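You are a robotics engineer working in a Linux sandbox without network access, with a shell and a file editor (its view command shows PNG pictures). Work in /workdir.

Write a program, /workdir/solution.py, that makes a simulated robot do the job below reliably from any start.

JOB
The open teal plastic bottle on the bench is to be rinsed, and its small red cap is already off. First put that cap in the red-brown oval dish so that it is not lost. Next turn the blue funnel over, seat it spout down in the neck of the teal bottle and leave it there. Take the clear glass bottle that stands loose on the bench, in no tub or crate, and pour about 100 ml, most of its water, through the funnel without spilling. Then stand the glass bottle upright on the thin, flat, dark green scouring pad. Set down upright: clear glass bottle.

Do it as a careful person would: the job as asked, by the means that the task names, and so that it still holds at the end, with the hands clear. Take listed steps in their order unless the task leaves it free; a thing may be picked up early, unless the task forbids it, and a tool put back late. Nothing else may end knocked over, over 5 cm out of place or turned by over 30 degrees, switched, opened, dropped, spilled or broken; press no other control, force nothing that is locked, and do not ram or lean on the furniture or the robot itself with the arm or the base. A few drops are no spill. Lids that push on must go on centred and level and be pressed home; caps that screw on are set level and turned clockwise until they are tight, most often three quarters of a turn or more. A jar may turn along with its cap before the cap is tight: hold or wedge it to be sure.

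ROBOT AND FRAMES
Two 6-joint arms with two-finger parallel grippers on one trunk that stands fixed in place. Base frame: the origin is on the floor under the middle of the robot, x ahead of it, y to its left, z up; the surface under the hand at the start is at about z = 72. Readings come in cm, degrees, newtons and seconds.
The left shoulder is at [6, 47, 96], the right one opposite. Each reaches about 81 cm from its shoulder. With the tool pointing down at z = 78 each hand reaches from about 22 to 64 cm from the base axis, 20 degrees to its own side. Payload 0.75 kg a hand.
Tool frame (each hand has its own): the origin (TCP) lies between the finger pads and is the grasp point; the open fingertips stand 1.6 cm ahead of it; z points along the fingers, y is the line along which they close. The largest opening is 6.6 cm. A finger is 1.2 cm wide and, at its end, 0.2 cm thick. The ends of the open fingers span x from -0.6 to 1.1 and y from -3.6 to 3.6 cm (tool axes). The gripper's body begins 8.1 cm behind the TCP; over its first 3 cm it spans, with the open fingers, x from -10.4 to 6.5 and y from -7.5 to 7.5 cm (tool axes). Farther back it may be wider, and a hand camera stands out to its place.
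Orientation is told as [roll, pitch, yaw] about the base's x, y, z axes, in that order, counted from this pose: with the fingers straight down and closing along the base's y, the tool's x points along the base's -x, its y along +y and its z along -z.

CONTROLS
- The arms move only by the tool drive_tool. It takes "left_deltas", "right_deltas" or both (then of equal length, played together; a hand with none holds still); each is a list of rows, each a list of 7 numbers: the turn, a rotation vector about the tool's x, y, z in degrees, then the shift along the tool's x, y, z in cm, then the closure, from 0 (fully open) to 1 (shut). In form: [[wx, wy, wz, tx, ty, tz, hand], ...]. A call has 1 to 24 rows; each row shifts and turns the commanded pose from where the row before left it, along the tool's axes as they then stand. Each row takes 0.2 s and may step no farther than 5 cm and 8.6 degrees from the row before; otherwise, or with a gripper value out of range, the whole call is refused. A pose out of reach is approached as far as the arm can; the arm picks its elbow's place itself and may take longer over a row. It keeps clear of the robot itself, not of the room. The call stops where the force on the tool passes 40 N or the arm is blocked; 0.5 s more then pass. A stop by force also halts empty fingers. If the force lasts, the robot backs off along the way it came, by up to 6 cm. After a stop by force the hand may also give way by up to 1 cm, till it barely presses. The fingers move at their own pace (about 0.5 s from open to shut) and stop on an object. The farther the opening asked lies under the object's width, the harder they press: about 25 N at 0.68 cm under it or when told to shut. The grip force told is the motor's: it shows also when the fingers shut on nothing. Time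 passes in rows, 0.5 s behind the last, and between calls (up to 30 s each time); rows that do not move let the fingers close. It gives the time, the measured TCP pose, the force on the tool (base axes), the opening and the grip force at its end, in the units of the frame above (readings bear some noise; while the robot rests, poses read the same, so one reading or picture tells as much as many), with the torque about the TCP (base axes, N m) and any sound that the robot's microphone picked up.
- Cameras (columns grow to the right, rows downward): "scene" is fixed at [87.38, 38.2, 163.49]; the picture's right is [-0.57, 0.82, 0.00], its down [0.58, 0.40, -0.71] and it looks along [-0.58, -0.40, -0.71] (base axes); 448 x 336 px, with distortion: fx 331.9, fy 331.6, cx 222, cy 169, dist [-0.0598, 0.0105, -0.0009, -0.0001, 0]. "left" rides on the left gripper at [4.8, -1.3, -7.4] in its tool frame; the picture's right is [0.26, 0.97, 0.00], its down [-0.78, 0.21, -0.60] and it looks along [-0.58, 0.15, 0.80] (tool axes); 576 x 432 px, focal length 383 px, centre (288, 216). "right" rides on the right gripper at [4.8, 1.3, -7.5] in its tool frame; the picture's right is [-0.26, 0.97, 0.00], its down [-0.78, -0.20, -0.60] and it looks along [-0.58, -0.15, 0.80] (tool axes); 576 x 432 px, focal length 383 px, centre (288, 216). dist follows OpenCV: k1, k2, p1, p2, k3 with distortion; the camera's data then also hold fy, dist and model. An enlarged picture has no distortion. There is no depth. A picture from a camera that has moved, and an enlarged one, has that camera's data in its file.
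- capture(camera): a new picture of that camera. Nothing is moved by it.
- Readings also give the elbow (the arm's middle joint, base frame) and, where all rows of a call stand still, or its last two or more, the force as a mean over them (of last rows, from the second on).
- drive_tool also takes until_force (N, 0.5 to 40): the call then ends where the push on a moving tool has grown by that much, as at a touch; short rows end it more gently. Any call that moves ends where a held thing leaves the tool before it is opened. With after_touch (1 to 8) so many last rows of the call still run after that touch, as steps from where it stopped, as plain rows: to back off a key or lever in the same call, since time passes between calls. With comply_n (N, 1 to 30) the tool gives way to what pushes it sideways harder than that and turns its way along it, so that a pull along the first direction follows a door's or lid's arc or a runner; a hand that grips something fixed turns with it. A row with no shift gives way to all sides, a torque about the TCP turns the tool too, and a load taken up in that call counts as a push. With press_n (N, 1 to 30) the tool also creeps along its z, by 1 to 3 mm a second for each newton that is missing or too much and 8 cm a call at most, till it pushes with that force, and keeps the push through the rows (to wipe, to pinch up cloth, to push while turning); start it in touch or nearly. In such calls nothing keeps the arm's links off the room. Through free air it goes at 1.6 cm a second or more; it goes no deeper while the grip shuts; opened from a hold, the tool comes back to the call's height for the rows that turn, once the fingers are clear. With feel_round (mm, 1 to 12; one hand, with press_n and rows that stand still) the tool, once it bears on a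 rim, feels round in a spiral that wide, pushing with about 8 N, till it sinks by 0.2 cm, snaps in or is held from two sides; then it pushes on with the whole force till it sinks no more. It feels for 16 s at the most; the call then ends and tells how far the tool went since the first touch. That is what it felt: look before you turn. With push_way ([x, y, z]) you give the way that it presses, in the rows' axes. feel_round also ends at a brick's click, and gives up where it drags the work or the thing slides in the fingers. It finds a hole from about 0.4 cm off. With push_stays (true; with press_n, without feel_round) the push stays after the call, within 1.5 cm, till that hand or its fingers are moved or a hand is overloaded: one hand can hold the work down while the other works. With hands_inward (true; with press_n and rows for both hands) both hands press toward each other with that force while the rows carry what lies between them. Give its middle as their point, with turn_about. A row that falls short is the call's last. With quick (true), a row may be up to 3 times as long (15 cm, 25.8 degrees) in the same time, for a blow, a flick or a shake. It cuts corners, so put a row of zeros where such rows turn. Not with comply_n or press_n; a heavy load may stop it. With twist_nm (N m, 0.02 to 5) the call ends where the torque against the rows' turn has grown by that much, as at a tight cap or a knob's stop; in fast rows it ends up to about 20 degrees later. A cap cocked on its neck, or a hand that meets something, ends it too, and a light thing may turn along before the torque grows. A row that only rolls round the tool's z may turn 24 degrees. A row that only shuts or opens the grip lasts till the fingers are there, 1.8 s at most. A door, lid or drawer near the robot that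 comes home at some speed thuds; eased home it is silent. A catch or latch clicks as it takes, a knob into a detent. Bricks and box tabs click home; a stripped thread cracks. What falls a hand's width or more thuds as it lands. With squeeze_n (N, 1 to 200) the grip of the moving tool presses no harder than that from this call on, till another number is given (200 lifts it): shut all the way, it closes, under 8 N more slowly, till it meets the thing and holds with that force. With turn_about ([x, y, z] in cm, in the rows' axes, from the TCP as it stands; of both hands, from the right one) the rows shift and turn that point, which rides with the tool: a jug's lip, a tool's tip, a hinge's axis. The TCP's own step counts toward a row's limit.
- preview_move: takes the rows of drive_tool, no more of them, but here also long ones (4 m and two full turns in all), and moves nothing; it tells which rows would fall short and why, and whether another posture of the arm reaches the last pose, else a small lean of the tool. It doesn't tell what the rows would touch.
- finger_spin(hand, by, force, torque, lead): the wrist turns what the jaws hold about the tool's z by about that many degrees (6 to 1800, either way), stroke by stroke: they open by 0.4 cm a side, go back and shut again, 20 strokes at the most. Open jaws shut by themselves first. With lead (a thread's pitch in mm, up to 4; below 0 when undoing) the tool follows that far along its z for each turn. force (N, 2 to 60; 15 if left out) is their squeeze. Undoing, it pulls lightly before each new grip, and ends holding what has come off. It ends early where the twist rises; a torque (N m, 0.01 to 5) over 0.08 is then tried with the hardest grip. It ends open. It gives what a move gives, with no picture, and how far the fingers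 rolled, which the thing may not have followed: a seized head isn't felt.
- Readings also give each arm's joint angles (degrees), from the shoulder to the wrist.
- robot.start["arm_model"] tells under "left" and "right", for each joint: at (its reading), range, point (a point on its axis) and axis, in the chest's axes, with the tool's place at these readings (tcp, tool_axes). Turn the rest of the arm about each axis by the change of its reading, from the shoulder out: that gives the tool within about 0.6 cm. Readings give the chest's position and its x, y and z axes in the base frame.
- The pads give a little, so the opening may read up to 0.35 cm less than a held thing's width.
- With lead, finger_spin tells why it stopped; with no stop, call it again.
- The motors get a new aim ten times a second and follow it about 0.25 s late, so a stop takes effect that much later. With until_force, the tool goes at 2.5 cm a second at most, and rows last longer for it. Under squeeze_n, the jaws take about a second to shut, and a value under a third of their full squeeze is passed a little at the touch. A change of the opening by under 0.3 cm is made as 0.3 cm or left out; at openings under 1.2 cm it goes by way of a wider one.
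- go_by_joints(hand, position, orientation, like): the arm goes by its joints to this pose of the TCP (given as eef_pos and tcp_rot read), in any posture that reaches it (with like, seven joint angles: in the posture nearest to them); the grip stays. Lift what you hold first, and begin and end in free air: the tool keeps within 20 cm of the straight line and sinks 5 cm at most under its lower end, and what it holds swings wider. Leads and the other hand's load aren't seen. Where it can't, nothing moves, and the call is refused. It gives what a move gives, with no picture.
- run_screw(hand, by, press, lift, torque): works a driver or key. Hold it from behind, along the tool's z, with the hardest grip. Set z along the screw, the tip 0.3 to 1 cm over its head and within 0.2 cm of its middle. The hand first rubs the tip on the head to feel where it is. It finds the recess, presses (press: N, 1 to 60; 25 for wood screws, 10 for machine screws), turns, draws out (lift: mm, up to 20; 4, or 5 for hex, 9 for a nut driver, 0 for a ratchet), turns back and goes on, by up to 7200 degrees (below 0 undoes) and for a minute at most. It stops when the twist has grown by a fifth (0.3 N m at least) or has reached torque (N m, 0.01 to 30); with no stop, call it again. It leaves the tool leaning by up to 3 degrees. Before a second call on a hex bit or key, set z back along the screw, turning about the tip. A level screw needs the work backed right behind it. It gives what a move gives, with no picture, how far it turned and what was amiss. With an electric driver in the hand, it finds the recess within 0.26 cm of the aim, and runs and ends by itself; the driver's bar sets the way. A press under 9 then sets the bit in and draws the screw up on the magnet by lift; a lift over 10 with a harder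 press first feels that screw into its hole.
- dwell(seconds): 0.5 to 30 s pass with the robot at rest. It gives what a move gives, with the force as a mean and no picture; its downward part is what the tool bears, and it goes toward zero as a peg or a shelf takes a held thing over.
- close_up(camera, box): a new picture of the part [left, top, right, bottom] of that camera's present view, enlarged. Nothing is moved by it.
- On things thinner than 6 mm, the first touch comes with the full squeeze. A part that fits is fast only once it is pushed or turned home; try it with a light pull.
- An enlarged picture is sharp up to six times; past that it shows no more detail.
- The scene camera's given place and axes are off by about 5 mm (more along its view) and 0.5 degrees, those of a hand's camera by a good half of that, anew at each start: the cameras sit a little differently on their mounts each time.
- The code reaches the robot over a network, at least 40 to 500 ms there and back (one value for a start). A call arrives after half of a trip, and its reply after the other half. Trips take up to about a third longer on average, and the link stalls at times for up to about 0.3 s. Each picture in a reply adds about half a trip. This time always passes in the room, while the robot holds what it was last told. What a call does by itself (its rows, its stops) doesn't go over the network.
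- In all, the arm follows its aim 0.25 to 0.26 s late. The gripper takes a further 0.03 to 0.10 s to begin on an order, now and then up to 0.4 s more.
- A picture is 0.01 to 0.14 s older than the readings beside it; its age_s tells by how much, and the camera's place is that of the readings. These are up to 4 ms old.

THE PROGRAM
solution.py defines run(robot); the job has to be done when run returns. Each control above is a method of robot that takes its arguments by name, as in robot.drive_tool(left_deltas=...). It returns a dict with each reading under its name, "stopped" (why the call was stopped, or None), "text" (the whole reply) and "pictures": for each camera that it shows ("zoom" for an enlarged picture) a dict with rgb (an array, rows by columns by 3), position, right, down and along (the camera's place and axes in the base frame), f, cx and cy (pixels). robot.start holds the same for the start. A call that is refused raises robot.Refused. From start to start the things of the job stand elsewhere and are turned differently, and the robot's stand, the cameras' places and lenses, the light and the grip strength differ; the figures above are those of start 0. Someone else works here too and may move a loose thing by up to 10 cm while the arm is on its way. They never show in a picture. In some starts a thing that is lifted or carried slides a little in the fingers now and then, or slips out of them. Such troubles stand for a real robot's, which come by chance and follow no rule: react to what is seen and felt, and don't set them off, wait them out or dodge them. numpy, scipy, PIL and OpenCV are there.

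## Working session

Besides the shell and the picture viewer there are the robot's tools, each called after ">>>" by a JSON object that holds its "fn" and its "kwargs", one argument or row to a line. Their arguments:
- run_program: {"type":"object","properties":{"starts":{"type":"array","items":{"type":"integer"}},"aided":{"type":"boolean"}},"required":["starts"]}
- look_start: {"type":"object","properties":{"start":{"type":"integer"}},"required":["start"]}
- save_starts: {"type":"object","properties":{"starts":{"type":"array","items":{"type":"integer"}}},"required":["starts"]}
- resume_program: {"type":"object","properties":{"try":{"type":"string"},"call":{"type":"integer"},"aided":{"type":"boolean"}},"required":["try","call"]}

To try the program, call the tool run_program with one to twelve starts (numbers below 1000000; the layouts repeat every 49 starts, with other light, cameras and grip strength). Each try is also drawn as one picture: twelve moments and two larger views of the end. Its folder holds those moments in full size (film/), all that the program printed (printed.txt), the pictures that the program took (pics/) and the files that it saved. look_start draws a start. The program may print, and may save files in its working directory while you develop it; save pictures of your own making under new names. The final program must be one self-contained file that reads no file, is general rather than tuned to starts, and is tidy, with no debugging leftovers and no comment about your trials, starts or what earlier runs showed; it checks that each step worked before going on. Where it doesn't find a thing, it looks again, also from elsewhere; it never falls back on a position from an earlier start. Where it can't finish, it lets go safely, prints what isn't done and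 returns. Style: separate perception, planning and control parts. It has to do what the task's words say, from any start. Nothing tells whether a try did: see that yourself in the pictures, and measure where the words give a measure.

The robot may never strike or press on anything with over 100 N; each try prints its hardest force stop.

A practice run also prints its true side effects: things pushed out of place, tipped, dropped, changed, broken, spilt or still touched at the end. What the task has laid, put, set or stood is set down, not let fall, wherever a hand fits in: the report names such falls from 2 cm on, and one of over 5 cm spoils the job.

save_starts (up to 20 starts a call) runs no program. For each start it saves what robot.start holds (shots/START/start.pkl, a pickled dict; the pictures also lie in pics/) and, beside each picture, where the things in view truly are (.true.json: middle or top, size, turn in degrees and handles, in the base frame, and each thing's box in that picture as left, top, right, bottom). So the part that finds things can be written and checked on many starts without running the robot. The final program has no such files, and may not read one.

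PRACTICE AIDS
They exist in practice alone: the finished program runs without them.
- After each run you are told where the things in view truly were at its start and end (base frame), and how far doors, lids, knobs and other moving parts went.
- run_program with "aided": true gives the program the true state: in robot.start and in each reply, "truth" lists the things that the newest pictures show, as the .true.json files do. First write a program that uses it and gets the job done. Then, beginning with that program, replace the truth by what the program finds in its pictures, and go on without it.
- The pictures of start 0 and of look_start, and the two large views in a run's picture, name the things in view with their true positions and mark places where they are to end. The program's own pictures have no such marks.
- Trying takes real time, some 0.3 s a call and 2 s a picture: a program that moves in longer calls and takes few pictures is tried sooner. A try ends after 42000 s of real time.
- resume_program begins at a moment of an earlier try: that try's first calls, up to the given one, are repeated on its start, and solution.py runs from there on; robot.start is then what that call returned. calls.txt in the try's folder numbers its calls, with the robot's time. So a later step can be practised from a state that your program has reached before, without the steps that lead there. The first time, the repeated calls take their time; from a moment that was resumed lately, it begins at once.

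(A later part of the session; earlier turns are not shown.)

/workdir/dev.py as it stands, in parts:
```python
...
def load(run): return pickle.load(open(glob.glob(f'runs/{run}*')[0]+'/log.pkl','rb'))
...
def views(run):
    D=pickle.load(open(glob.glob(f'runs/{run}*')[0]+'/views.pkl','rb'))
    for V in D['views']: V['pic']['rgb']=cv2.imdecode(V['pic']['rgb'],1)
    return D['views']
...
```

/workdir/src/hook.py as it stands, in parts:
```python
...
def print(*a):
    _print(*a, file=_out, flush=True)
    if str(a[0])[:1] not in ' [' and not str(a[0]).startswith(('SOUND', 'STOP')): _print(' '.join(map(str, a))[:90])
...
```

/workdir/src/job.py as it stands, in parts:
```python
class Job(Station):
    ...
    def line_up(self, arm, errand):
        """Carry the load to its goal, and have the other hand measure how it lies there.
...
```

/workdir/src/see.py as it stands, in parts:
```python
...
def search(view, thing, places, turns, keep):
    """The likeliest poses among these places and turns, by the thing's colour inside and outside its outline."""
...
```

```bash
cd /workdir && cat rehearse.py && cat src/water.py && ls runs | tail -20 && python t_truth.py 043 2>&1 | tail -20
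```

```text
# offline kinematic rehearsal: rehearse.py LAYOUTS|all [v] [seed=N] [move] [err]
import pickle,sys,time,builtins
for _f in ('kin','cam','see','water','plan','ways','arm','look','job'): exec(compile(open(f'/workdir/src/{_f}.py').read(),_f,'exec'))
np.set_printoptions(precision=1,suppress=True,linewidth=170)
def PROBE(*a): pass
LAY=pickle.load(open('tmp/lay2.pkl','rb'))
for s,n,p in ((21,'oval dish',(33,20)),(22,'scouring pad',(66,-13.6)),(27,'glass bottle',(30,-35)),(30,'glass bottle',(33,-30)),(41,'scouring pad',(56,-8.6)),(44,'funnel',(55,12)),(44,'glass bottle',(35,-35))): LAY[s].setdefault(n,pose(about_z(90.),[*p,72]))
for _a in sys.argv:
    if _a.startswith('put='): _s,_n,_x,_y=_a[4:].split(','); LAY[int(_s)][next(k for k in LAY[int(_s)] if k.startswith(_n))][:2,3]=float(_x),float(_y)
START=pickle.load(open('shots/0/start.pkl','rb'))
BLACK=np.zeros((432,576,3),np.uint8)
class Refused(Exception): pass
GRIPS={CAP:(2.55,3.5),FUNNEL:(8.7,1.5),GLASS:(7.8,5.3)}
class Fake:
    Refused=Refused
    def __init__(s,lay,rng,move):
        s.start=START; s.rng=rng; s.t=0; s.n=0
        s.world={t:lay[t.name].copy() for t in THINGS}
        class D: start=START
        s.arms={k:Arm(D,k) for k in ('left','right')}
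        for a in s.arms.values(): a.command=a.pose.copy()
        pad=s.world[PAD][:2,3]
        taken=np.zeros(Room.CELLS.shape[:2],np.uint8); s.low=taken.copy()
        for poly,m in (([(6.5,91.9),(-17.2,100),(-27.4,66.6),(-3.7,58.5)],taken),([(-5,-35.5),(-14,-75),(20,-80),(25,-41)],taken),([(12,-26),(12,28),(50,28),(50,-26)],s.low)):
            P=(np.array(poly)+pad-Room.CELLS[0,0,:2])/2; cv2.fillPoly(m,[np.round(P[:,::-1]).astype(np.int32)],1)
        s.taken=taken|s.low; s.room=Room(); s.room.set_clutter(taken); s.room.poses=s.world
        s.worst=np.full(5,99.); s.where=['']*5; s.short=0; s.lift=(0,''); s.seated=False; s.water=124.; s.skip=(); s.move=move; s.log=[]
    def reply(s):
        r={'time':s.t,'stopped':None,'text':''}
        for k,a in s.arms.items():
            r[k+'_eef_pos']=a.pose[:3,3]; r[k+'_tcp_rot']=Rotation.from_matrix(a.pose[:3,:3]@TOOL_DOWN).as_euler('xyz',degrees=True)
            q=np.zeros(7); q[Kinematics.JOINTS]=a.q; r[k+'_joint angles']=q; r[k+'_finger_gap']=a.gap
        return r
    def drive_tool(s,left_deltas=None,right_deltas=None,**o):
        k='left' if left_deltas else 'right'; a=s.arms[k]; b=s.arms['right' if left_deltas else 'left']; s.n+=1; qs=[]; stop=None; short=False
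        for row in left_deltas or right_deltas:
            if np.linalg.norm(row[:3])>8.6 or np.linalg.norm(row[3:6])>5: raise Refused('row too long')
            a.command=a.command@pose(from_rotvec(row[:3]),row[3:6]); s.t+=0.2
            q=a.kin.nearest(a.command,a.q,margin=-1.0)
            if q is None: s.short+=1; a.command=a.pose.copy(); short=True; qs.append(a.q); break
            if a.load and q[1]+Arm.PLAY[1]<a.q[1]-0.3:
                M=a.kin.burden(a.q,a.load.mass-(124-s.water)/1000*(a.load is GLASS))
                if M>s.lift[0]: s.lift=(M,k[0]+':'+STEP[0])
            if 1: a.q=np.clip(a.q,q-Arm.PLAY,q+Arm.PLAY); a.pose=a.kin.forward(a.q)
            want=6.6*(1-row[6])
            if a.load is None and row[6]==1.0:
                for t,(h,w) in GRIPS.items():
                    if np.linalg.norm(apply(s.world[t],h*UP)-a.pose[:3,3])<1.9: a.load,a.hold,a.width=t,inverse(a.pose)@s.world[t],w
            if a.load:
                s.world[a.load]=a.pose@a.hold
                if a.load is GLASS and lean(s.world[GLASS])>85:
                    up=s.world[GLASS][2,:3]; s.water=min(s.water,max(water_volume(up,up@OUTFLOW)+5,s.water-4))
                if want>a.width+0.2:
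                    T=s.world[a.load]
                    if a.load is FUNNEL and T[2,2]<0: s.seated=True; s.world[FUNNEL]=s.world[BOTTLE]@SEAT
                    else: s.world[a.load]=pose(np.eye(3),[*T[:2,3],72.4])
                    s.log.append((k,a.load.name)); a.load=None
            a.gap=a.width if a.load else want; qs.append(a.q)
            if o.get('until_force') and a.load and s.world[a.load][2,3]<72.2: stop='force'; a.command=a.pose.copy(); break
        tcp=a.pose[:3,3]
        skip=[t for t,(h,w) in GRIPS.items() if min(np.linalg.norm(apply(s.world[t],h*UP)-a.kin.forward(q)[:3,3]) for q in qs)<8]
        if a.load is CAP or CAP in skip and distance(s.world[CAP],s.world[DISH])[0]<4: skip.append(DISH)
        if (a.load is FUNNEL or FUNNEL in skip) and s.world[FUNNEL][2,2]<-0.9: skip.append(BOTTLE)
        g=Planner(a,b,s.room).gaps(np.array(qs),skip+[PAD])
        for i in range(5):
            if g[i]<s.worst[i]: s.worst[i]=g[i]; s.where[i]=f'{k[0]}:{STEP[0]}'
        s.t+=0.5
        if s.move and s.n>=s.move[1] and all(x.load is not s.move[0] for x in s.arms.values()) and not (s.seated and s.move[0] is FUNNEL):
            t=s.move[0]; s.move=None
            for _ in range(200):
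                d=about_z(s.rng.uniform(0,360))[:,0]*s.rng.uniform(4,10); T=shifted(s.world[t],d); B=moved_balls(T,t.balls); O=s.room.balls([t]+([FUNNEL] if t is BOTTLE and s.seated else []))
                A=[arm_balls(x,x.q[None]) for x in s.arms.values()]; O=np.vstack([O]+[np.c_[c[0],r] for c,r in A])
                if (cdist(B[:,:3],O[:,:3])-O[:,3]-B[:,3:]).min()>2 and T[0,3]>23 and T[0,3]<s.world[PAD][0,3]+2 and s.room.clutter_gap(T[None,:3,3]).min()>12:
                    s.world[t]=T
                    if t is BOTTLE and s.seated: s.world[FUNNEL]=T@SEAT
                    if t is DISH and distance(s.world[CAP],shifted(T,-d))[0]<4: s.world[CAP]=shifted(s.world[CAP],d)
                    s.log.append(('moved',t.name,s.n,d[:2].round(1).tolist())); break
        r=s.reply(); r['stopped']=stop; r['text']='out of reach'*short; return r
    def capture(s,camera):
        if camera=='scene': return {'pictures':{'scene':START['pictures']['scene']}}
        a=s.arms[camera]; F=a.pose@a.mount
        return {'pictures':{camera:dict(rgb=BLACK,position=F[:3,3],right=F[:3,0],down=F[:3,1],along=F[:3,2],f=383,cx=288,cy=216)}}
    def close_up(s,camera,box): return {'pictures':{'zoom':START['pictures']['scene']}}
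    def sight(s,view,thing):
        T=s.world[thing]; P=thing.patch.outline(T,view.eye,40)[0]
        balls=s.room.balls([thing,PAD]+([DISH] if thing is CAP else []))
        for a in s.arms.values():
            if view.hand is None or a.side!=view.hand.side: c,r=arm_balls(a,a.q[None],False); balls=np.vstack([balls,np.c_[c[0],r*0.8]])
        ways=P-view.eye; al=np.clip((balls[:,:3]-view.eye)@ways.T/np.sum(ways**2,1),0,0.97)
        hid=np.any(np.linalg.norm(view.eye+al[...,None]*ways-balls[:,None,:3],axis=-1)<balls[:,3:]*0.9,0); sh=view.shows(P)
        return Sighting(shifted(T,s.rng.normal(0,0.05,3)),view,0.95*np.sum(sh&~hid)/max(sh.sum(),1),sh.mean())
R=[None]; STEP=['']
def spot(view,thing,places):
    a=R[0].sight(view,thing)
    return a if a.support>0.65 and a.in_view>0.55 and a.T[2,3]<74 and np.linalg.norm(places-a.T[:3,3],axis=1).min()<2 and (view.hand or R[0].rng.random()<0.7) else None
def track(view,thing,T,spread,turns=None,tilt=4.0):
    a=R[0].sight(view,thing)
    return a if a.support>0.5 and a.in_view>0.12 and distance(a.T,T)[0]<1.5*spread and (view.hand or R[0].rng.random()<0.5) else None
def slid_glass(view,T): return T
def cap_in_dish(view,dish):
    a=R[0].sight(view,CAP); return a if a.in_view>0.8 and distance(a.T,dish)[0]<4 else None
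def find_clutter(*a): return R[0].taken
Gauge.calibrate=lambda s,*a: 124.
Gauge.read=lambda s,*a: R[0].water
VERB='v' in sys.argv
def _trace(cls,name):
    f=getattr(cls,name)
    def g(self,*a,**k):
        old=STEP[0]; STEP[0]=name+''.join('/'+getattr(x,'thing',x).name.split()[0] for x in a if isinstance(x,(Thing,Errand)))
        if VERB: builtins.print(f'[{R[0].t:.0f}s c{R[0].n}]',name,*[getattr(x,'side',getattr(x,'name','')) for x in a])
        try: return f(self,*a,**k)
        finally: STEP[0]=old
    setattr(cls,name,g)
for _n in ('survey','hunt','inspect','pick','close_in','cap_into_dish','seat_funnel','pour','stand_glass','line_up','recover','set_down','hand_over','rest','back_away','tip'):
    if _n!='tip' or not VERB: _trace(Job,_n)
_choose=Planner.choose; DEPTH=[0]
def _ch(self,options,skip=(),*a,**k):
    DEPTH[0]+=1; p=_choose(self,options,skip,*a,**k); DEPTH[0]-=1
    if VERB and (not DEPTH[0] or 'vv' in sys.argv): builtins.print('  '*DEPTH[0],' plan',self.arm.side,*(p and (round(float(p.cost),1),np.round(p.path[-1]),np.round(self.gaps(p.path[-1],skip),1)) or [None]))
    return p
Planner.choose=_ch
COSTS=[]
def _log(name):
    f=getattr(Planner,name)
    def g(self,e):
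        p=f(self,e)
        if not DEPTH[0]: COSTS.append((name[5]+self.arm.side[0]+e.target.name[:2],p.cost if p else 99))
        return p
    setattr(Planner,name,g)
_log('plan_pick'); _log('plan_carry')
MSG=[]
def print(*a):
    MSG.append(' '.join(map(str,a)))
    if VERB: builtins.print(*a)
if __name__=='__main__':
  seed=next((int(a[5:]) for a in sys.argv if a.startswith('seed=')),0); bad=0
  for s in (range(49) if sys.argv[1]=='all' else range(*map(int,sys.argv[1].split(':'))) if ':' in sys.argv[1] else map(int,sys.argv[1].split(','))):
    rng=np.random.default_rng(s+1000*seed); MSG.clear(); COSTS.clear(); t0=time.time()
    mv=None
    if 'move' in sys.argv:
        th=[CAP,DISH,FUNNEL,BOTTLE,GLASS,PAD][rng.integers(6)]; mv=(th,int(rng.uniform(*{CAP:(3,12),DISH:(3,25),FUNNEL:(3,45),BOTTLE:(3,62),GLASS:(3,100),PAD:(3,170)}[th])))
    r=R[0]=Fake(LAY[s],rng,mv); run(r)
    ok=MSG[-1]=='The job is done.'; bad+=not ok
    notes=[m for m in MSG[:-1] if not m.startswith('About')]
    tight=[f'{n} {g:.1f} {w}' for n,g,w,lim in zip(('things','arm','bench','stand','clutter'),r.worst,r.where,(1.0,2,-1,0.5,2)) if g<lim and (w!='r:tip' or g<0)]
    if r.lift[0]>11.2: tight.append('LIFT %.1f %s'%r.lift)
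    if 'costs' in sys.argv: builtins.print(s,*[f'{k} {v:.0f}' for k,v in dict(COSTS).items()])
    if not ok or notes or tight or r.short or 'q' not in sys.argv:
        builtins.print(f"{s:2d} {'ok ' if ok else 'BAD'} {r.t:.0f}s {''.join(l[0][0] for l in r.log)} {'short %d'%r.short if r.short else ''}",'; '.join(tight),*notes[:3],*[l for l in r.log if l[0]=='moved'],f'({time.time()-t0:.0f})',flush=True)
  builtins.print('bad',bad)
GLASS_INSIDE = np.array([(1.1, 2.5), (10.5, 2.5), (12, 2.2), (13.2, 1.3), (14.5, 1.9), (16, 1.8), (18, 1.5),
                         (20, 1.1), (21, 0.8), (22.8, 0.8)])  # heights and radii


def water_volume(up, level):
    """Millilitres in the glass bottle below the plane up . p = level, which is given in the bottle's frame."""
    z, dz = np.linspace(*GLASS_INSIDE[[0, -1], 0], 400, retstep=True)
    r = np.interp(z, *GLASS_INSIDE.T)
    a = np.arccos(np.clip((up[2] * z - level) / (r * max(np.hypot(*up[:2]), 0.02)), -1, 1))
    return dz * np.sum(r * r * (a - np.sin(a) * np.cos(a)))


def water_level(up, volume):
    return brentq(lambda level: water_volume(up, level) - max(volume, 0.1), -30, 30, xtol=0.01)


def water_surface(view, T, ups, least, most):
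    """The water's surface in the frame of the glass bottle at T, as (up, level), or None.

    It is the clearest line on the near wall, above the label, that lies square to one of the directions `ups`
    and stands for `least` to `most` millilitres."""
    step, radius = 0.03, GLASS_INSIDE[0, 1]
    wall = near_wall(view, T, radius, np.arange(6.85, 10.8, step), np.arange(-1.0, 1.0, step / radius))
    tangent = np.cross(UP, wall) / radius
    rgb = cv2.GaussianBlur(np.log(view.sample(view.smooth, apply(T, wall)) + 4), (0, 0), 1.0)
    gradient = np.array(np.gradient(np.stack([rgb.mean(-1), rgb[..., 0] - rgb[..., 2]]), step, axis=(1, 2)))
    along, around = gradient / np.maximum(np.sqrt(np.sum(gradient ** 2, (0, 1))), 0.7)
    clearest, surface = 0.29, None
    for up in ups:
        bins = np.round((wall @ up + 10) / step).astype(int).ravel()
        brighter, browner, length = (np.bincount(bins, a.ravel())
                                     for a in (*(along * up[2] + around * (tangent @ up)), np.hypot(up[2], tangent @ up)))
        clarity = np.sqrt(gaussian_filter1d((brighter ** 2 + browner ** 2) / (length + 40) ** 2, 1.5))
        levels = np.arange(len(clarity)) * step - 10
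        clarity *= (levels > water_level(up, least)) & (levels < water_level(up, most))
        if clarity.max() > clearest:
            clearest, surface = clarity.max(), (up, levels[clarity.argmax()])
    return surface


class Gauge:
    """Reads the water in the held glass bottle, and learns its own errors from one filling seen at several tilts."""

    def __init__(self):
        self.misread, self.bias = 0.0, 0.0  # degrees of tilt beyond the arm's reading, and cm by which the line is seen too high
        self.offsets = []  # of the bottle from its believed pose, view by view

    def _surface(self, view, T, doubt, least, most):
        T = T @ pose(np.eye(3), np.median(self.offsets[-7:], 0))
        ups = [turn(np.cross(UP, T[2, :3]), self.misread + more) @ T[2, :3] for more in np.arange(-doubt, doubt + 0.1, 0.5)]
        return water_surface(view, T, ups, least, most)

    def calibrate(self, standing, looks, least, most):
        """Learn from a sighting of the standing bottle and (view, pose) pairs at growing tilts; returns the filling or None."""
        self.offsets = [glass_offset(view, T) for view, T in looks]
        found = [(*surface, lean(T)) for view, T in looks for surface in [self._surface(view, T, 8, least, most)] if surface]
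        if len(found) < 4:
            return None
        filling = np.median([water_volume(up, level) for up, level, _ in found[:4]])
        upright = water_surface(standing.view, standing.T, [UP], filling - 14, filling + 14)
        filling = water_volume(*upright) if upright else filling
        self.misread = np.median([np.degrees(np.arccos(up[2])) - tilt for up, _, tilt in found[-4:]])
        self.bias = np.median([(level - water_level(up, filling)) / np.hypot(*up[:2]) for up, level, _ in found[-4:]])
        return filling

    def read(self, view, T, least, most):
        """The millilitres in the glass bottle at T, or None."""
        self.offsets.append(glass_offset(view, T))
        surface = self._surface(view, T, 2, least, most)
        return surface and water_volume(surface[0], surface[1] - self.bias)
042_start220
042_start221
042_start222
042_start223
042_start224
042_start225
042_start226
042_start230
043_start276
043_start277
043_start278
043_start279
043_start280
043_start281
043_start282
043_start283
043_start284
043_start286
043_start287
043_start288
```

```bash
cd /workdir && cat t_truth.py; python t_truth.py 043; echo rc $?; cat films.py; cat t_rounds.py
```

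```text
# measured end level (ml) from the dev end pictures -> tmp/end.pkl
from dev import *
import re
out={}; ims=[];labs=[]
for run in sorted(sum([glob.glob(f'runs/{a}*') for a in sys.argv[1:]],[])):
    try: VV=views(run[5:])
    except Exception: continue
    E=[v for v in VV if v.get('tag')=='end']
    if not E: continue
    V=E[0]; v=mkview(V); s=track(v,GLASS,V['glass'],3.0)
    if s is None: continue
    T=s.T; zs=np.arange(3.6,-0.2,-0.02)
    wall=near_wall(v,T,2.5,zs,np.arange(-0.9,0.9,0.01)); rgb=v.sample(v.smooth,apply(T,wall))
    lab=v.sample(v.likeness(YELLOW_GREEN),apply(T,wall)).mean(1); top=np.where(lab>0.3)[0]; top=top.max() if len(top) else 0
    p=np.log(np.median(rgb[...,2],1)+4); d=np.array([p[i+1:i+6].mean()-p[i-5:i].mean() if top+8<i<125 else 0 for i in range(len(p))]); i=d.argmax()
    ml=(zs[i]-0.7)*19.6; lim=(zs[top+8]-0.7)*19.6; ok=d[i]>0.16 and i>top+9
    out[run[5:]]=(ml,True) if ok else (lim,False)
    im=np.clip(rgb*150/rgb[40:].mean(),0,255).astype(np.uint8)[...,::-1].copy()
    if ok: cv2.line(im,(160,i),(180,i),(0,0,255),1)
    ims.append(im); labs.append(f"{run[5:8]} {run[14:]} {'' if ok else '>'}{out[run[5:]][0]:.0f}")
pickle.dump(out,open('tmp/end.pkl','wb')); sheet(ims,'tmp/a.png',8,1.0,labs)
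rc 0
import sys,glob,cv2,numpy as np
t=[]
for a in sys.argv[2:]:
    r,ids=a.split(':'); fs=sorted(glob.glob(f'runs/{r}/film/*.png'))
    for i in ids.split(','):
        im=cv2.resize(cv2.imread(fs[int(i)]),(448,336)); cv2.putText(im,r[4:]+' '+fs[int(i)].split('/')[-1],(2,14),0,0.5,(0,255,255)); t.append(im)
c=int(sys.argv[1])
while len(t)%c: t.append(0*t[0])
cv2.imwrite('tmp/a.png',np.vstack([np.hstack(t[i:i+c]) for i in range(0,len(t),c)]))
import sys,glob,re
for run in sorted(sum([glob.glob(f'runs/{a}*') for a in sys.argv[1:]],[])):
    out=[]; seen=False; cal=[]
    for l in open(run+'/trace.txt'):
        w=l.split()
        if l.startswith('  PROBE peak'):
            if not seen: out.append(f'V0 {float(w[8])+100:.0f} m{w[10]} b{w[12]} ({" ".join(cal[-4:])})')
            seen=True; out.append(f'| {w[4]}:')
        elif l.startswith('  WATER') and seen: out.append('-' if w[4]=='None' else f'{float(w[5]):.0f}({w[7]})')
        elif l.startswith('  WATER'): cal.append('-' if w[4]=='None' else w[7])
        elif l.startswith('About'): out.append('=> '+w[1])
    if out: print(run[5:].replace('start',''),*out)
```

```bash
cd /workdir && python t_rounds.py 043
```

```text
043_277 V0 124 m4.0 b-0.09 (4.0 4.0 1.0 -2.9) | 93.1: 65(3.0) 66(2.0) | 95.0: 30(4.5) 30(4.5) | 94.6: 22(5.0) 26(4.0) => 96
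043_278 V0 124 m2.0 b0.05 (2.0 2.0 2.5 -2.7) | 93.0: 55(4.0) 54(3.5) | 94.1: 38(4.0) 36(4.0) | 94.2: 33(3.5) 32(4.0) | 95.2: 24(2.0) 22(3.5) => 103
043_279 V0 124 m0.2 b-0.09 (0.0 0.0 0.5 -1.5) | 93.2: 61(-0.8) 53(0.2) 60(-0.3) | 94.9: 32(0.2) 30(0.2) | 94.8: 26(-0.8) 24(-0.2) => 96
043_280 V0 124 m2.8 b-0.06 (2.5 3.0 2.5 -3.2) | 92.5: 74(0.8) 71(1.2) | 93.7: 44(2.2) 45(2.2) | 94.6: 31(2.8) 30(2.7) | 95.3: 26(1.8) 22(2.7) => 98
043_281 V0 124 m4.5 b0.05 (5.0 4.5 4.5 -4.4) | 93.1: 67(3.0) 57(6.5) 68(3.5) | 94.4: 35(4.5) 38(4.0) | 94.7: 23(5.0) 26(4.5) => 101
043_282 V0 124 m-0.5 b0.17 (-0.5 -0.5 -0.5 -2.6) | 93.4: 49(1.5) 66(-1.0) 60(-0.0) | 94.0: 40(-0.5) 35(1.0) | 95.0: 33(-1.5) 31(-1.0) => 98
043_283 V0 124 m2.0 b0.02 (2.0 2.0 2.0 -0.9) | 92.8: 78(-0.0) 42(4.0) 76(1.5) | 94.1: 41(3.0) 49(1.0) 44(2.5) | 94.6: 35(2.5) 33(3.0) | 94.9: 26(2.5) 26(3.0) => 99
043_284 V0 124 m1.2 b0.16 (1.0 1.0 1.5 -2.7) | 93.4: 66(-0.8) 64(-0.2) | 94.4: 38(1.8) 43(0.2) | 95.0: 33(-0.7) 29(1.8) => 99
043_286 V0 124 m-0.5 b0.01 (0.0 -0.5 -0.5 -1.1) | 92.4: 77(-2.0) 38(1.5) 75(-1.0) | 94.1: 42(0.5) 40(0.5) | 94.7: 32(0.0) 28(0.5) => 95
043_287 V0 124 m-1.2 b0.12 (-1.5 -1.0 -1.0 -0.9) | 94.2: 43(0.8) 43(0.2) | 93.6: 33(0.8) 34(0.3) => 96
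043_288 V0 124 m-0.2 b0.10 (-0.5 0.0 0.0 -1.4) | 94.0: 42(1.3) 43(1.3) | 94.2: - 38(-2.2) 38(-1.2) | 95.2: 29(-2.2) 27(-1.2) => 99
```

View /workdir/tmp/a.png

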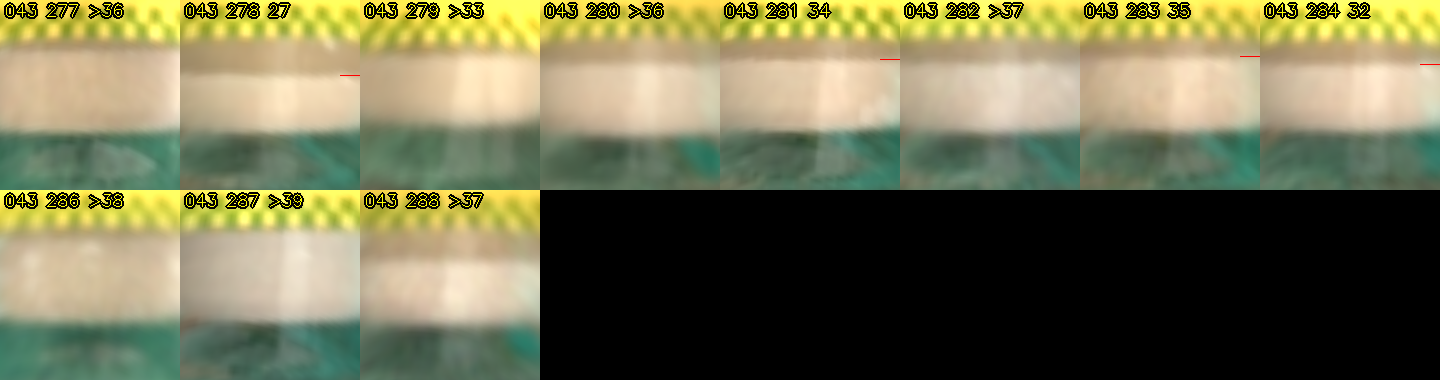

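```bash
cd /workdir && grep -n -A32 "pick right glass" runs/043_start288/trace.txt | head -70 | cut -c1-220; python - <<'E'
import pickle
for r,(a,b) in (('043_start288',(0,0)),):
    L=pickle.load(open(f'runs/{r}/views.pkl','rb'))['extra']
    k=[i for i,l in enumerate(L) if l[5]]
    print(k)
    for l in L[k[0]-5:k[0]+32]: print(l[0],l[1],l[3],l[5] and l[5][:40],l[6],l[7])
E
```

```text
90:[181s c100] pick right glass bottle
91-[181s c100] inspect right glass bottle
92-  plan right 0.8 [ 32. -28. 138.  -1.  55.   2.] [11.6 46.  22.2 13.7 32.2] 0.2s
93-  v27 c102 right spot teal bottle: [ 48.48 -11.29  71.3 ] ax [-0.01 -0.    1.  ] sup 0.57 vis 0.61 
94-  v27 c102 right spot glass bottle: [ 40.73 -27.66  73.  ] ax [-0.01 -0.01  1.  ] sup 0.86 vis 1.00 
95-  plan right 5.3 [ 70.  48.  93. -51.  88. 147.] [ 8.2 46.   5.2  3.  39.3] 1.7s
96-[194s c104] close_in right glass bottle   
97-  v28 c106 right track glass bottle: [ 40.23 -27.89  72.08] ax [ 0.   -0.01  1.  ] sup 0.97 vis 1.00 
98-  v29 c109 right track glass bottle: [ 40.16 -27.91  72.16] ax [ 0. -0.  1.] sup 0.97 vis 1.00 
99-  v30 c112 right track glass bottle: [ 40.17 -27.95  72.18] ax [ 0.   -0.02  1.  ] sup 0.95 vis 0.87 
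100-STOP 121 stopped in row 5 (right hand): the held thing left the tool; the commanded  ('right', [40.65, -28.74, 87.35], [1.2, 0.9, 0.3], [54.2, 29.9, 0.0, 110.1, -62.8, 78.8, 141.6])
101-The right arm stopped: stopped in row 5 (right hand): the held thing left the tool; the commanded pose is now the measured one.
102-[214s c121] recover 
103-[217s c123] pour
104-  plan right 2.3 [ 52.  -4.  97. -64.  73.  84.] [ 9.1 46.  36.1 35.2 28.8] 0.1s
105-[217s c123] line_up right glass bottle
106-  plan right 2.3 [ 52.  -4.  97. -64.  73.  84.] [ 9.1 46.  36.1 35.2 28.8] 0.1s
107-  v31 c125 in hand: None
108-  plan left 1.9 [59. 10. 60.  1. 70. -1.] [18.7 10.5 45.7 37.  15.4] 0.1s
109-  v32 c127 left track glass bottle: [ 43.37 -27.6   96.32] ax [-0.02  0.1   0.99] sup 0.69 vis 1.00 
110-  v32 c127 left track funnel: [ 44.66 -14.57 103.77] ax [-0.06 -0.02 -1.  ] sup 0.84 vis 0.88 
111-  v33 c128 scene track glass bottle: [ 42.23 -29.87  96.84] ax [-0.04  0.12  0.99] sup 0.67 vis 1.00 
112-  v33 c128 scene track funnel: [ 44.46 -14.46 105.64] ax [-0.05 -0.01 -1.  ] sup 0.74 vis 1.00 
113-  OFFSET glass bottle -> funnel [ 0.94 13.18  2.8 ] expected [ 5.92 14.69 -3.53]
114-  plan left 0.7 [  0. -11.  78.   0. 112.   0.] [44.9 46.  44.5 37.3  8.5] 0.0s
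115-  plan right 3.7 [ 51. -14.  88. -56.  71.  62.] [ 9.  46.  42.4 38.8 29.7] 0.1s
116-  v34 c131 in hand: None
117-  plan left 3.2 [ 83.   3.  74. -36.  60.  44.] [18.9  8.  47.1 36.2 19.2] 0.0s
118-  v35 c133 left track glass bottle: NONE
119-  v35 c133 left track funnel: [ 44.8 -13.6 104.2] ax [-0.08  0.01 -1.  ] sup 0.91 vis 0.56 
120-  v36 c134 scene track glass bottle: [ 41.26 -30.76 107.39] ax [-0.06  0.09  0.99] sup 0.90 vis 1.00 
121-  v36 c134 scene track funnel: [ 44.08 -14.85 105.32] ax [-0.06 -0.02 -1.  ] sup 0.84 vis 0.88 
122-  OFFSET glass bottle -> funnel [ 3.11 15.45 -7.05] expected [ 2.83 15.34 -7.01]
--
147:[278s c151] pick right glass bottle
148-[278s c151] inspect right glass bottle
149-  plan right 0.9 [ 34. -26. 137.  -1.  55.   5.] [11.8 46.  22.2 13.7 32.8] 0.2s
150-  v42 c153 right spot teal bottle: [ 45.25 -13.46  71.85] ax [-0.01 -0.    1.  ] sup 0.62 vis 0.62 
151-  v42 c153 right spot scouring pad: [ 61.91 -13.02  72.51] ax [-0.03  0.02  1.  ] sup 0.71 vis 0.79 
152-  v42 c153 right spot glass bottle: [ 41.34 -28.75  72.93] ax [-0.01 -0.02  1.  ] sup 0.87 vis 1.00 
153-  plan right 5.8 [-24.  36. 145. -83. -70.  -2.] [21.6 46.   4.4  6.  20. ] 1.7s
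154-  OFFPATH right [ 33. -26. 136.  -0.  56.   3.] -> [[33.0, -26.0, 136.0, -0.0, 56.0, 3.0], [-24.0, 36.0, 145.0, -83.0, -70.0, -2.0], [-24.0, 36.0, 145.0, -83.0, -70.0, -2.0]] got [  9.   0. 140. -12.   2. -23.] off [
155-  plan right 5.2 [-24.  36. 145. -83. -70.  -2.] [21.6 46.   4.4  6.  20. ] 1.6s
156-  OFFPATH right [  9.   0. 140. -12.   2. -23.] -> [[9.0, 0.0, 140.0, -12.0, 2.0, -23.0], [-24.0, 36.0, 145.0, -83.0, -70.0, -2.0], [-24.0, 36.0, 145.0, -83.0, -70.0, -2.0]] got [  7.   2. 140.  -7.   1. -30.] off [1
157-  plan right 5.3 [-24.  36. 145. -83. -70.  -2.] [21.6 46.   4.4  6.  20. ] 1.6s
158-[297s c156] close_in right glass bottle   
159-  v43 c158 right track glass bottle: [ 41.09 -29.26  73.11] ax [-0.   -0.01  1.  ] sup 0.94 vis 1.00 
160-  v44 c161 right track glass bottle: [ 41.08 -29.18  73.03] ax [-0.01 -0.02  1.  ] sup 0.97 vis 1.00 
161-  v45 c164 right track glass bottle: [ 41.09 -29.14  72.94] ax [-0.01 -0.02  1.  ] sup 0.98 vis 0.82 
162-  plan right 3.6 [ 34. -16. 100. -42.  35.  45.] [ 9.1 46.  42.1 39.5 26.3] 0.1s
163-[317s c173] line_up right glass bottle
164-  plan right 3.6 [ 34. -16. 100. -42.  35.  45.] [ 9.1 46.  42.1 39.5 26.3] 0.1s
165-  OFFPATH right [  4.  20. 140. -64. -61.  19.] -> [[4.0, 20.0, 140.0, -64.0, -61.0, 19.0], [34.0, -16.0, 100.0, -42.0, 35.0, 45.0], [34.0, -16.0, 100.0, -42.0, 35.0, 45.0]] got [ 22.   1. 116. -56.  -0.  41.] off [2
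166-  plan right 2.8 [ 34. -16. 100. -42.  35.  45.] [ 9.1 46.  42.1 39.5 26.3] 0.1s
167-  v46 c176 in hand: [ 0.24  0.   -0.64]
168-  plan left 2.7 [63. -6. 86. -3. 45.  4.] [17.6 20.9 46.8 36.9 18.9] 0.0s
169-  v47 c178 left track glass bottle: [ 49.29 -30.98 111.15] ax [0.07 0.   1.  ] sup 0.95 vis 1.00 
170-  v47 c178 left track funnel: [ 44.49 -14.26 103.69] ax [-0.03 -0.06 -1.  ] sup 0.85 vis 0.42 
171-  v48 c179 scene track glass bottle: [ 46.23 -32.22 112.12] ax [0.03 0.07 1.  ] sup 0.94 vis 1.00 
172-  v48 c179 scene track funnel: [ 43.99 -14.91 105.25] ax [-0.06 -0.03 -1.  ] sup 0.75 vis 1.00 
173-  OFFSET glass bottle -> funnel [ -4.09  15.36 -13.21] expected [-3.89 16.39 -6.49]
174-  plan left 0.8 [  0. -11.  78.   0. 112.   0.] [44.9 46.  44.5 37.3  8.5] 0.0s
175-  plan right 2.2 [ 32. -17. 114. -57.  25.  62.] [ 9.1 46.  35.3 35.6 24.2] 0.1s
176-  v49 c182 in hand: [ 0.26 -0.   -0.63]
177-  plan left 3.1 [ 31.  12.  75.  50.  67. -68.] [18.2 22.8 40.5 36.5 12.3] 0.0s
178-  v50 c184 left track glass bottle: [ 47.17 -31.74 106.68] ax [0.04 0.04 1.  ] sup 0.92 vis 1.00 
179-  v50 c184 left track funnel: [ 43.87 -15.7  104.64] ax [-0.07 -0.04 -1.  ] sup 0.93 vis 0.78 
[92, 105, 106]
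116 right [6.9, 11.3, -10.2] None 2 6.6
117 right [4.9, 7.9, -2.9] None 1 5.44
118 right [4.3, 7.3, -2.7] None 2 5.44
119 right [5.7, 8.1, -15.3] None 7 5.44
120 right [6.6, 6.8, -16.4] None 8 5.44
121 right [1.2, 0.9, 0.3] stopped in row 5 (right hand): the held  5 4.11
122 right [-0.3, -2.5, -15.2] None 6 3.98
123 right [-0.4, -2.7, -15.4] None 2 3.98
124 right [-0.5, 2.1, -13.8] None 17 3.94
126 left [-7.4, 12.4, -7.6] None 19 6.56
129 left [13.4, -0.5, 8.9] None 19 6.56
130 right [2.3, 5.7, -7.8] None 10 3.94
132 left [-0.9, 14.3, -7.6] None 22 6.56
135 left [10.4, -1.2, 3.5] None 21 6.56
137 left [9.0, -5.7, 7.1] None 17 6.56
141 right [-0.8, 2.6, -12.1] None 2 3.94
142 left [-8.8, -0.8, -11.5] None 17 6.56
143 right [0.3, 3.9, 1.6] None 23 3.94
145 right [2.4, 1.5, -1.6] stopped in row 10 (right hand): the forc 24 3.94
146 right [3.1, 0.0, -0.8] stopped in row 5 (right hand): the force 24 3.94
147 right [3.3, 4.0, -1.1] None 4 6.6
148 right [8.6, 10.2, -8.3] None 6 6.6
149 right [5.2, 7.2, -8.2] None 5 6.6
150 right [0.6, -3.1, -9.5] None 6 6.6
151 right [0.6, 1.5, -8.8] None 21 6.6
152 right [10.8, 5.8, 3.3] None 12 6.6
154 right [1.6, 3.5, 6.7] None 20 6.6
155 right [-5.3, -0.3, 5.9] None 14 6.6
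156 right [5.8, 0.6, 3.9] None 14 6.6
157 right [5.7, -4.8, -12.9] None 1 6.6
159 right [-5.9, 0.4, -7.0] None 2 6.6
160 right [-6.5, 0.3, -9.2] None 1 6.6
162 right [-8.4, 0.2, 8.4] None 2 6.6
163 right [-7.8, -0.7, 8.6] None 2 6.6
165 right [-6.1, 1.9, 8.2] None 1 6.6
166 right [-8.8, -1.2, 7.2] None 2 6.6
167 right [-7.7, -1.6, 6.5] None 2 6.6
```

```bash
cd /workdir && python - <<'E'
import glob,re,numpy as np
# change of the teal bottle's fitted axis between sightings from the same camera within one line_up..first sink
for f in sorted(glob.glob('runs/04[1-3]*/trace.txt')):
    on=False; ax=[]
    for l in open(f):
        if 'line_up' in l and 'funnel' in l: on=True; ax=[]
        elif on and 'SINK' in l or on and l.startswith('[') : 
            on=False
            if ax: print(f[5:17],np.round([np.degrees(np.arccos(min(1,a@ax[0]))) for a in ax],1))
        elif on and l.startswith('  plan') and ax: 
            on=False; print(f[5:17],np.round([np.degrees(np.arccos(min(1,a@ax[0]))) for a in ax],1))
        elif on and 'track teal' in l and 'scene' not in l and 'NONE' not in l:
            a=np.array(re.search(r'ax \[(.*?)\]',l).group(1).split(),float); ax.append(a/np.linalg.norm(a))
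E
```

```text
041_start101 [0. 0. 0.]
041_start102 [0.  0.8 0.  0.8]
041_start109 [0. 0. 0.]
041_start127 [0.  1.3 0.8]
041_start127 [0.  0.6 0.6]
041_start127 [0.]
041_start138 [0.  0.6 0.6]
041_start59/ [0.  0.6 1.3 0.6]
041_start60/ [0.  1.1 1.1]
041_start94/ [0.  0.  0.8]
042_start215 [0.  0.6 0. ]
042_start216 [0.  0.8 0.8]
042_start217 [0.  0.8]
042_start218 [0.  0.8 0.8]
042_start220 [0.  0.8]
042_start221 [0.  0.6]
042_start222 [0.  0.  0.6]
042_start223 [0. 0.]
042_start224 [0.  0.8 0.8]
042_start225 [0.  0.  0.8]
042_start226 [0.  0.8 0. ]
043_start276 [0.  0.6 1.3 2.9 4.5 6.2 8.5]
043_start276 [0.  7.3]
043_start276 [ 0.   0.8  0.6  2.6  4.9  8.9 11.4]
043_start276 [0.  7.4]
043_start277 [0.  0.8]
043_start278 [0.  0.6 0.6]
043_start279 [0.  0.8 0.6]
043_start280 [0. 0.]
043_start281 [0.  0.6 0.6]
043_start282 [0. 0.]
043_start283 [0. 0. 0.]
043_start284 [0. 0.]
043_start286 [0. 0.]
043_start287 [0.  0.6]
043_start288 [0. 0.]
```

```bash
cd /workdir && grep -n -B6 -A6 -- "-131" runs/043_start286/trace.txt | cut -c1-420 | head -60; grep -c OFFPATH runs/043*/trace.txt
```

```text
86-[188s c106] pick right glass bottle
87-[188s c106] inspect right glass bottle
88-  plan right 0.9 [ 18. -32. 140.   4.  57. -14.] [11.9 46.  22.2 13.9 19.3] 0.2s
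89-  v27 c108 right spot glass bottle: [ 41.26 -34.13  72.35] ax [-0.01 -0.01  1.  ] sup 0.79 vis 1.00 
90-  v27 c108 right spot scouring pad: [55.68 -8.91 72.93] ax [0.01 0.02 1.  ] sup 0.98 vis 0.59 
91-  plan right 5.4 [-35.  36. 141. -96. -70.   3.] [24.3 46.   4.4  6.  10.1] 0.9s
92:  OFFPATH right [ 17. -31. 140.   5.  57. -15.] -> [[-131.0, -70.0, 142.0, 5.0, 122.0, -158.0], [-57.0, -1.0, 157.0, -122.0, -82.0, 21.0], [-35.0, 36.0, 141.0, -96.0, -70.0, 3.0]] got [ -94.  -59.  142.    5.  105. -122.] off [0.3 1.4] time: 197.0 | left_eef_pos: [34.26, 47.12, 117.46] | left_tcp_rot: [-1.1, 0.7, 0.1] | left_ft_force: [3.6, -0.8, 0.9] | left_ft_torque: [0.06, -0.15, 0.04] | left_finger_gap: 6.6 | 
93-  plan right 6.4 [-35.  36. 141. -96. -70.   3.] [24.3 46.   4.4  6.  10.1] 0.8s
94-[208s c111] close_in right glass bottle   
95-  v28 c113 right track glass bottle: [ 41.49 -34.64  72.99] ax [-0.02  0.    1.  ] sup 1.00 vis 1.00 
96-  v29 c117 right track glass bottle: [ 41.48 -34.59  72.95] ax [-0.02 -0.    1.  ] sup 1.00 vis 1.00 
97-  v30 c120 right track glass bottle: [ 41.45 -34.51  72.9 ] ax [-0.02 -0.    1.  ] sup 0.95 vis 0.76 
98-  plan right 3.1 [  15.   14.   77. -113.  -57.  103.] [ 9.  46.  36.  36.7 15.2] 0.1s
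runs/043_start276/trace.txt:1
runs/043_start277/trace.txt:0
runs/043_start278/trace.txt:2
runs/043_start279/trace.txt:0
runs/043_start280/trace.txt:0
runs/043_start281/trace.txt:0
runs/043_start282/trace.txt:0
runs/043_start283/trace.txt:0
runs/043_start284/trace.txt:1
runs/043_start286/trace.txt:4
runs/043_start287/trace.txt:0
runs/043_start288/trace.txt:6
```

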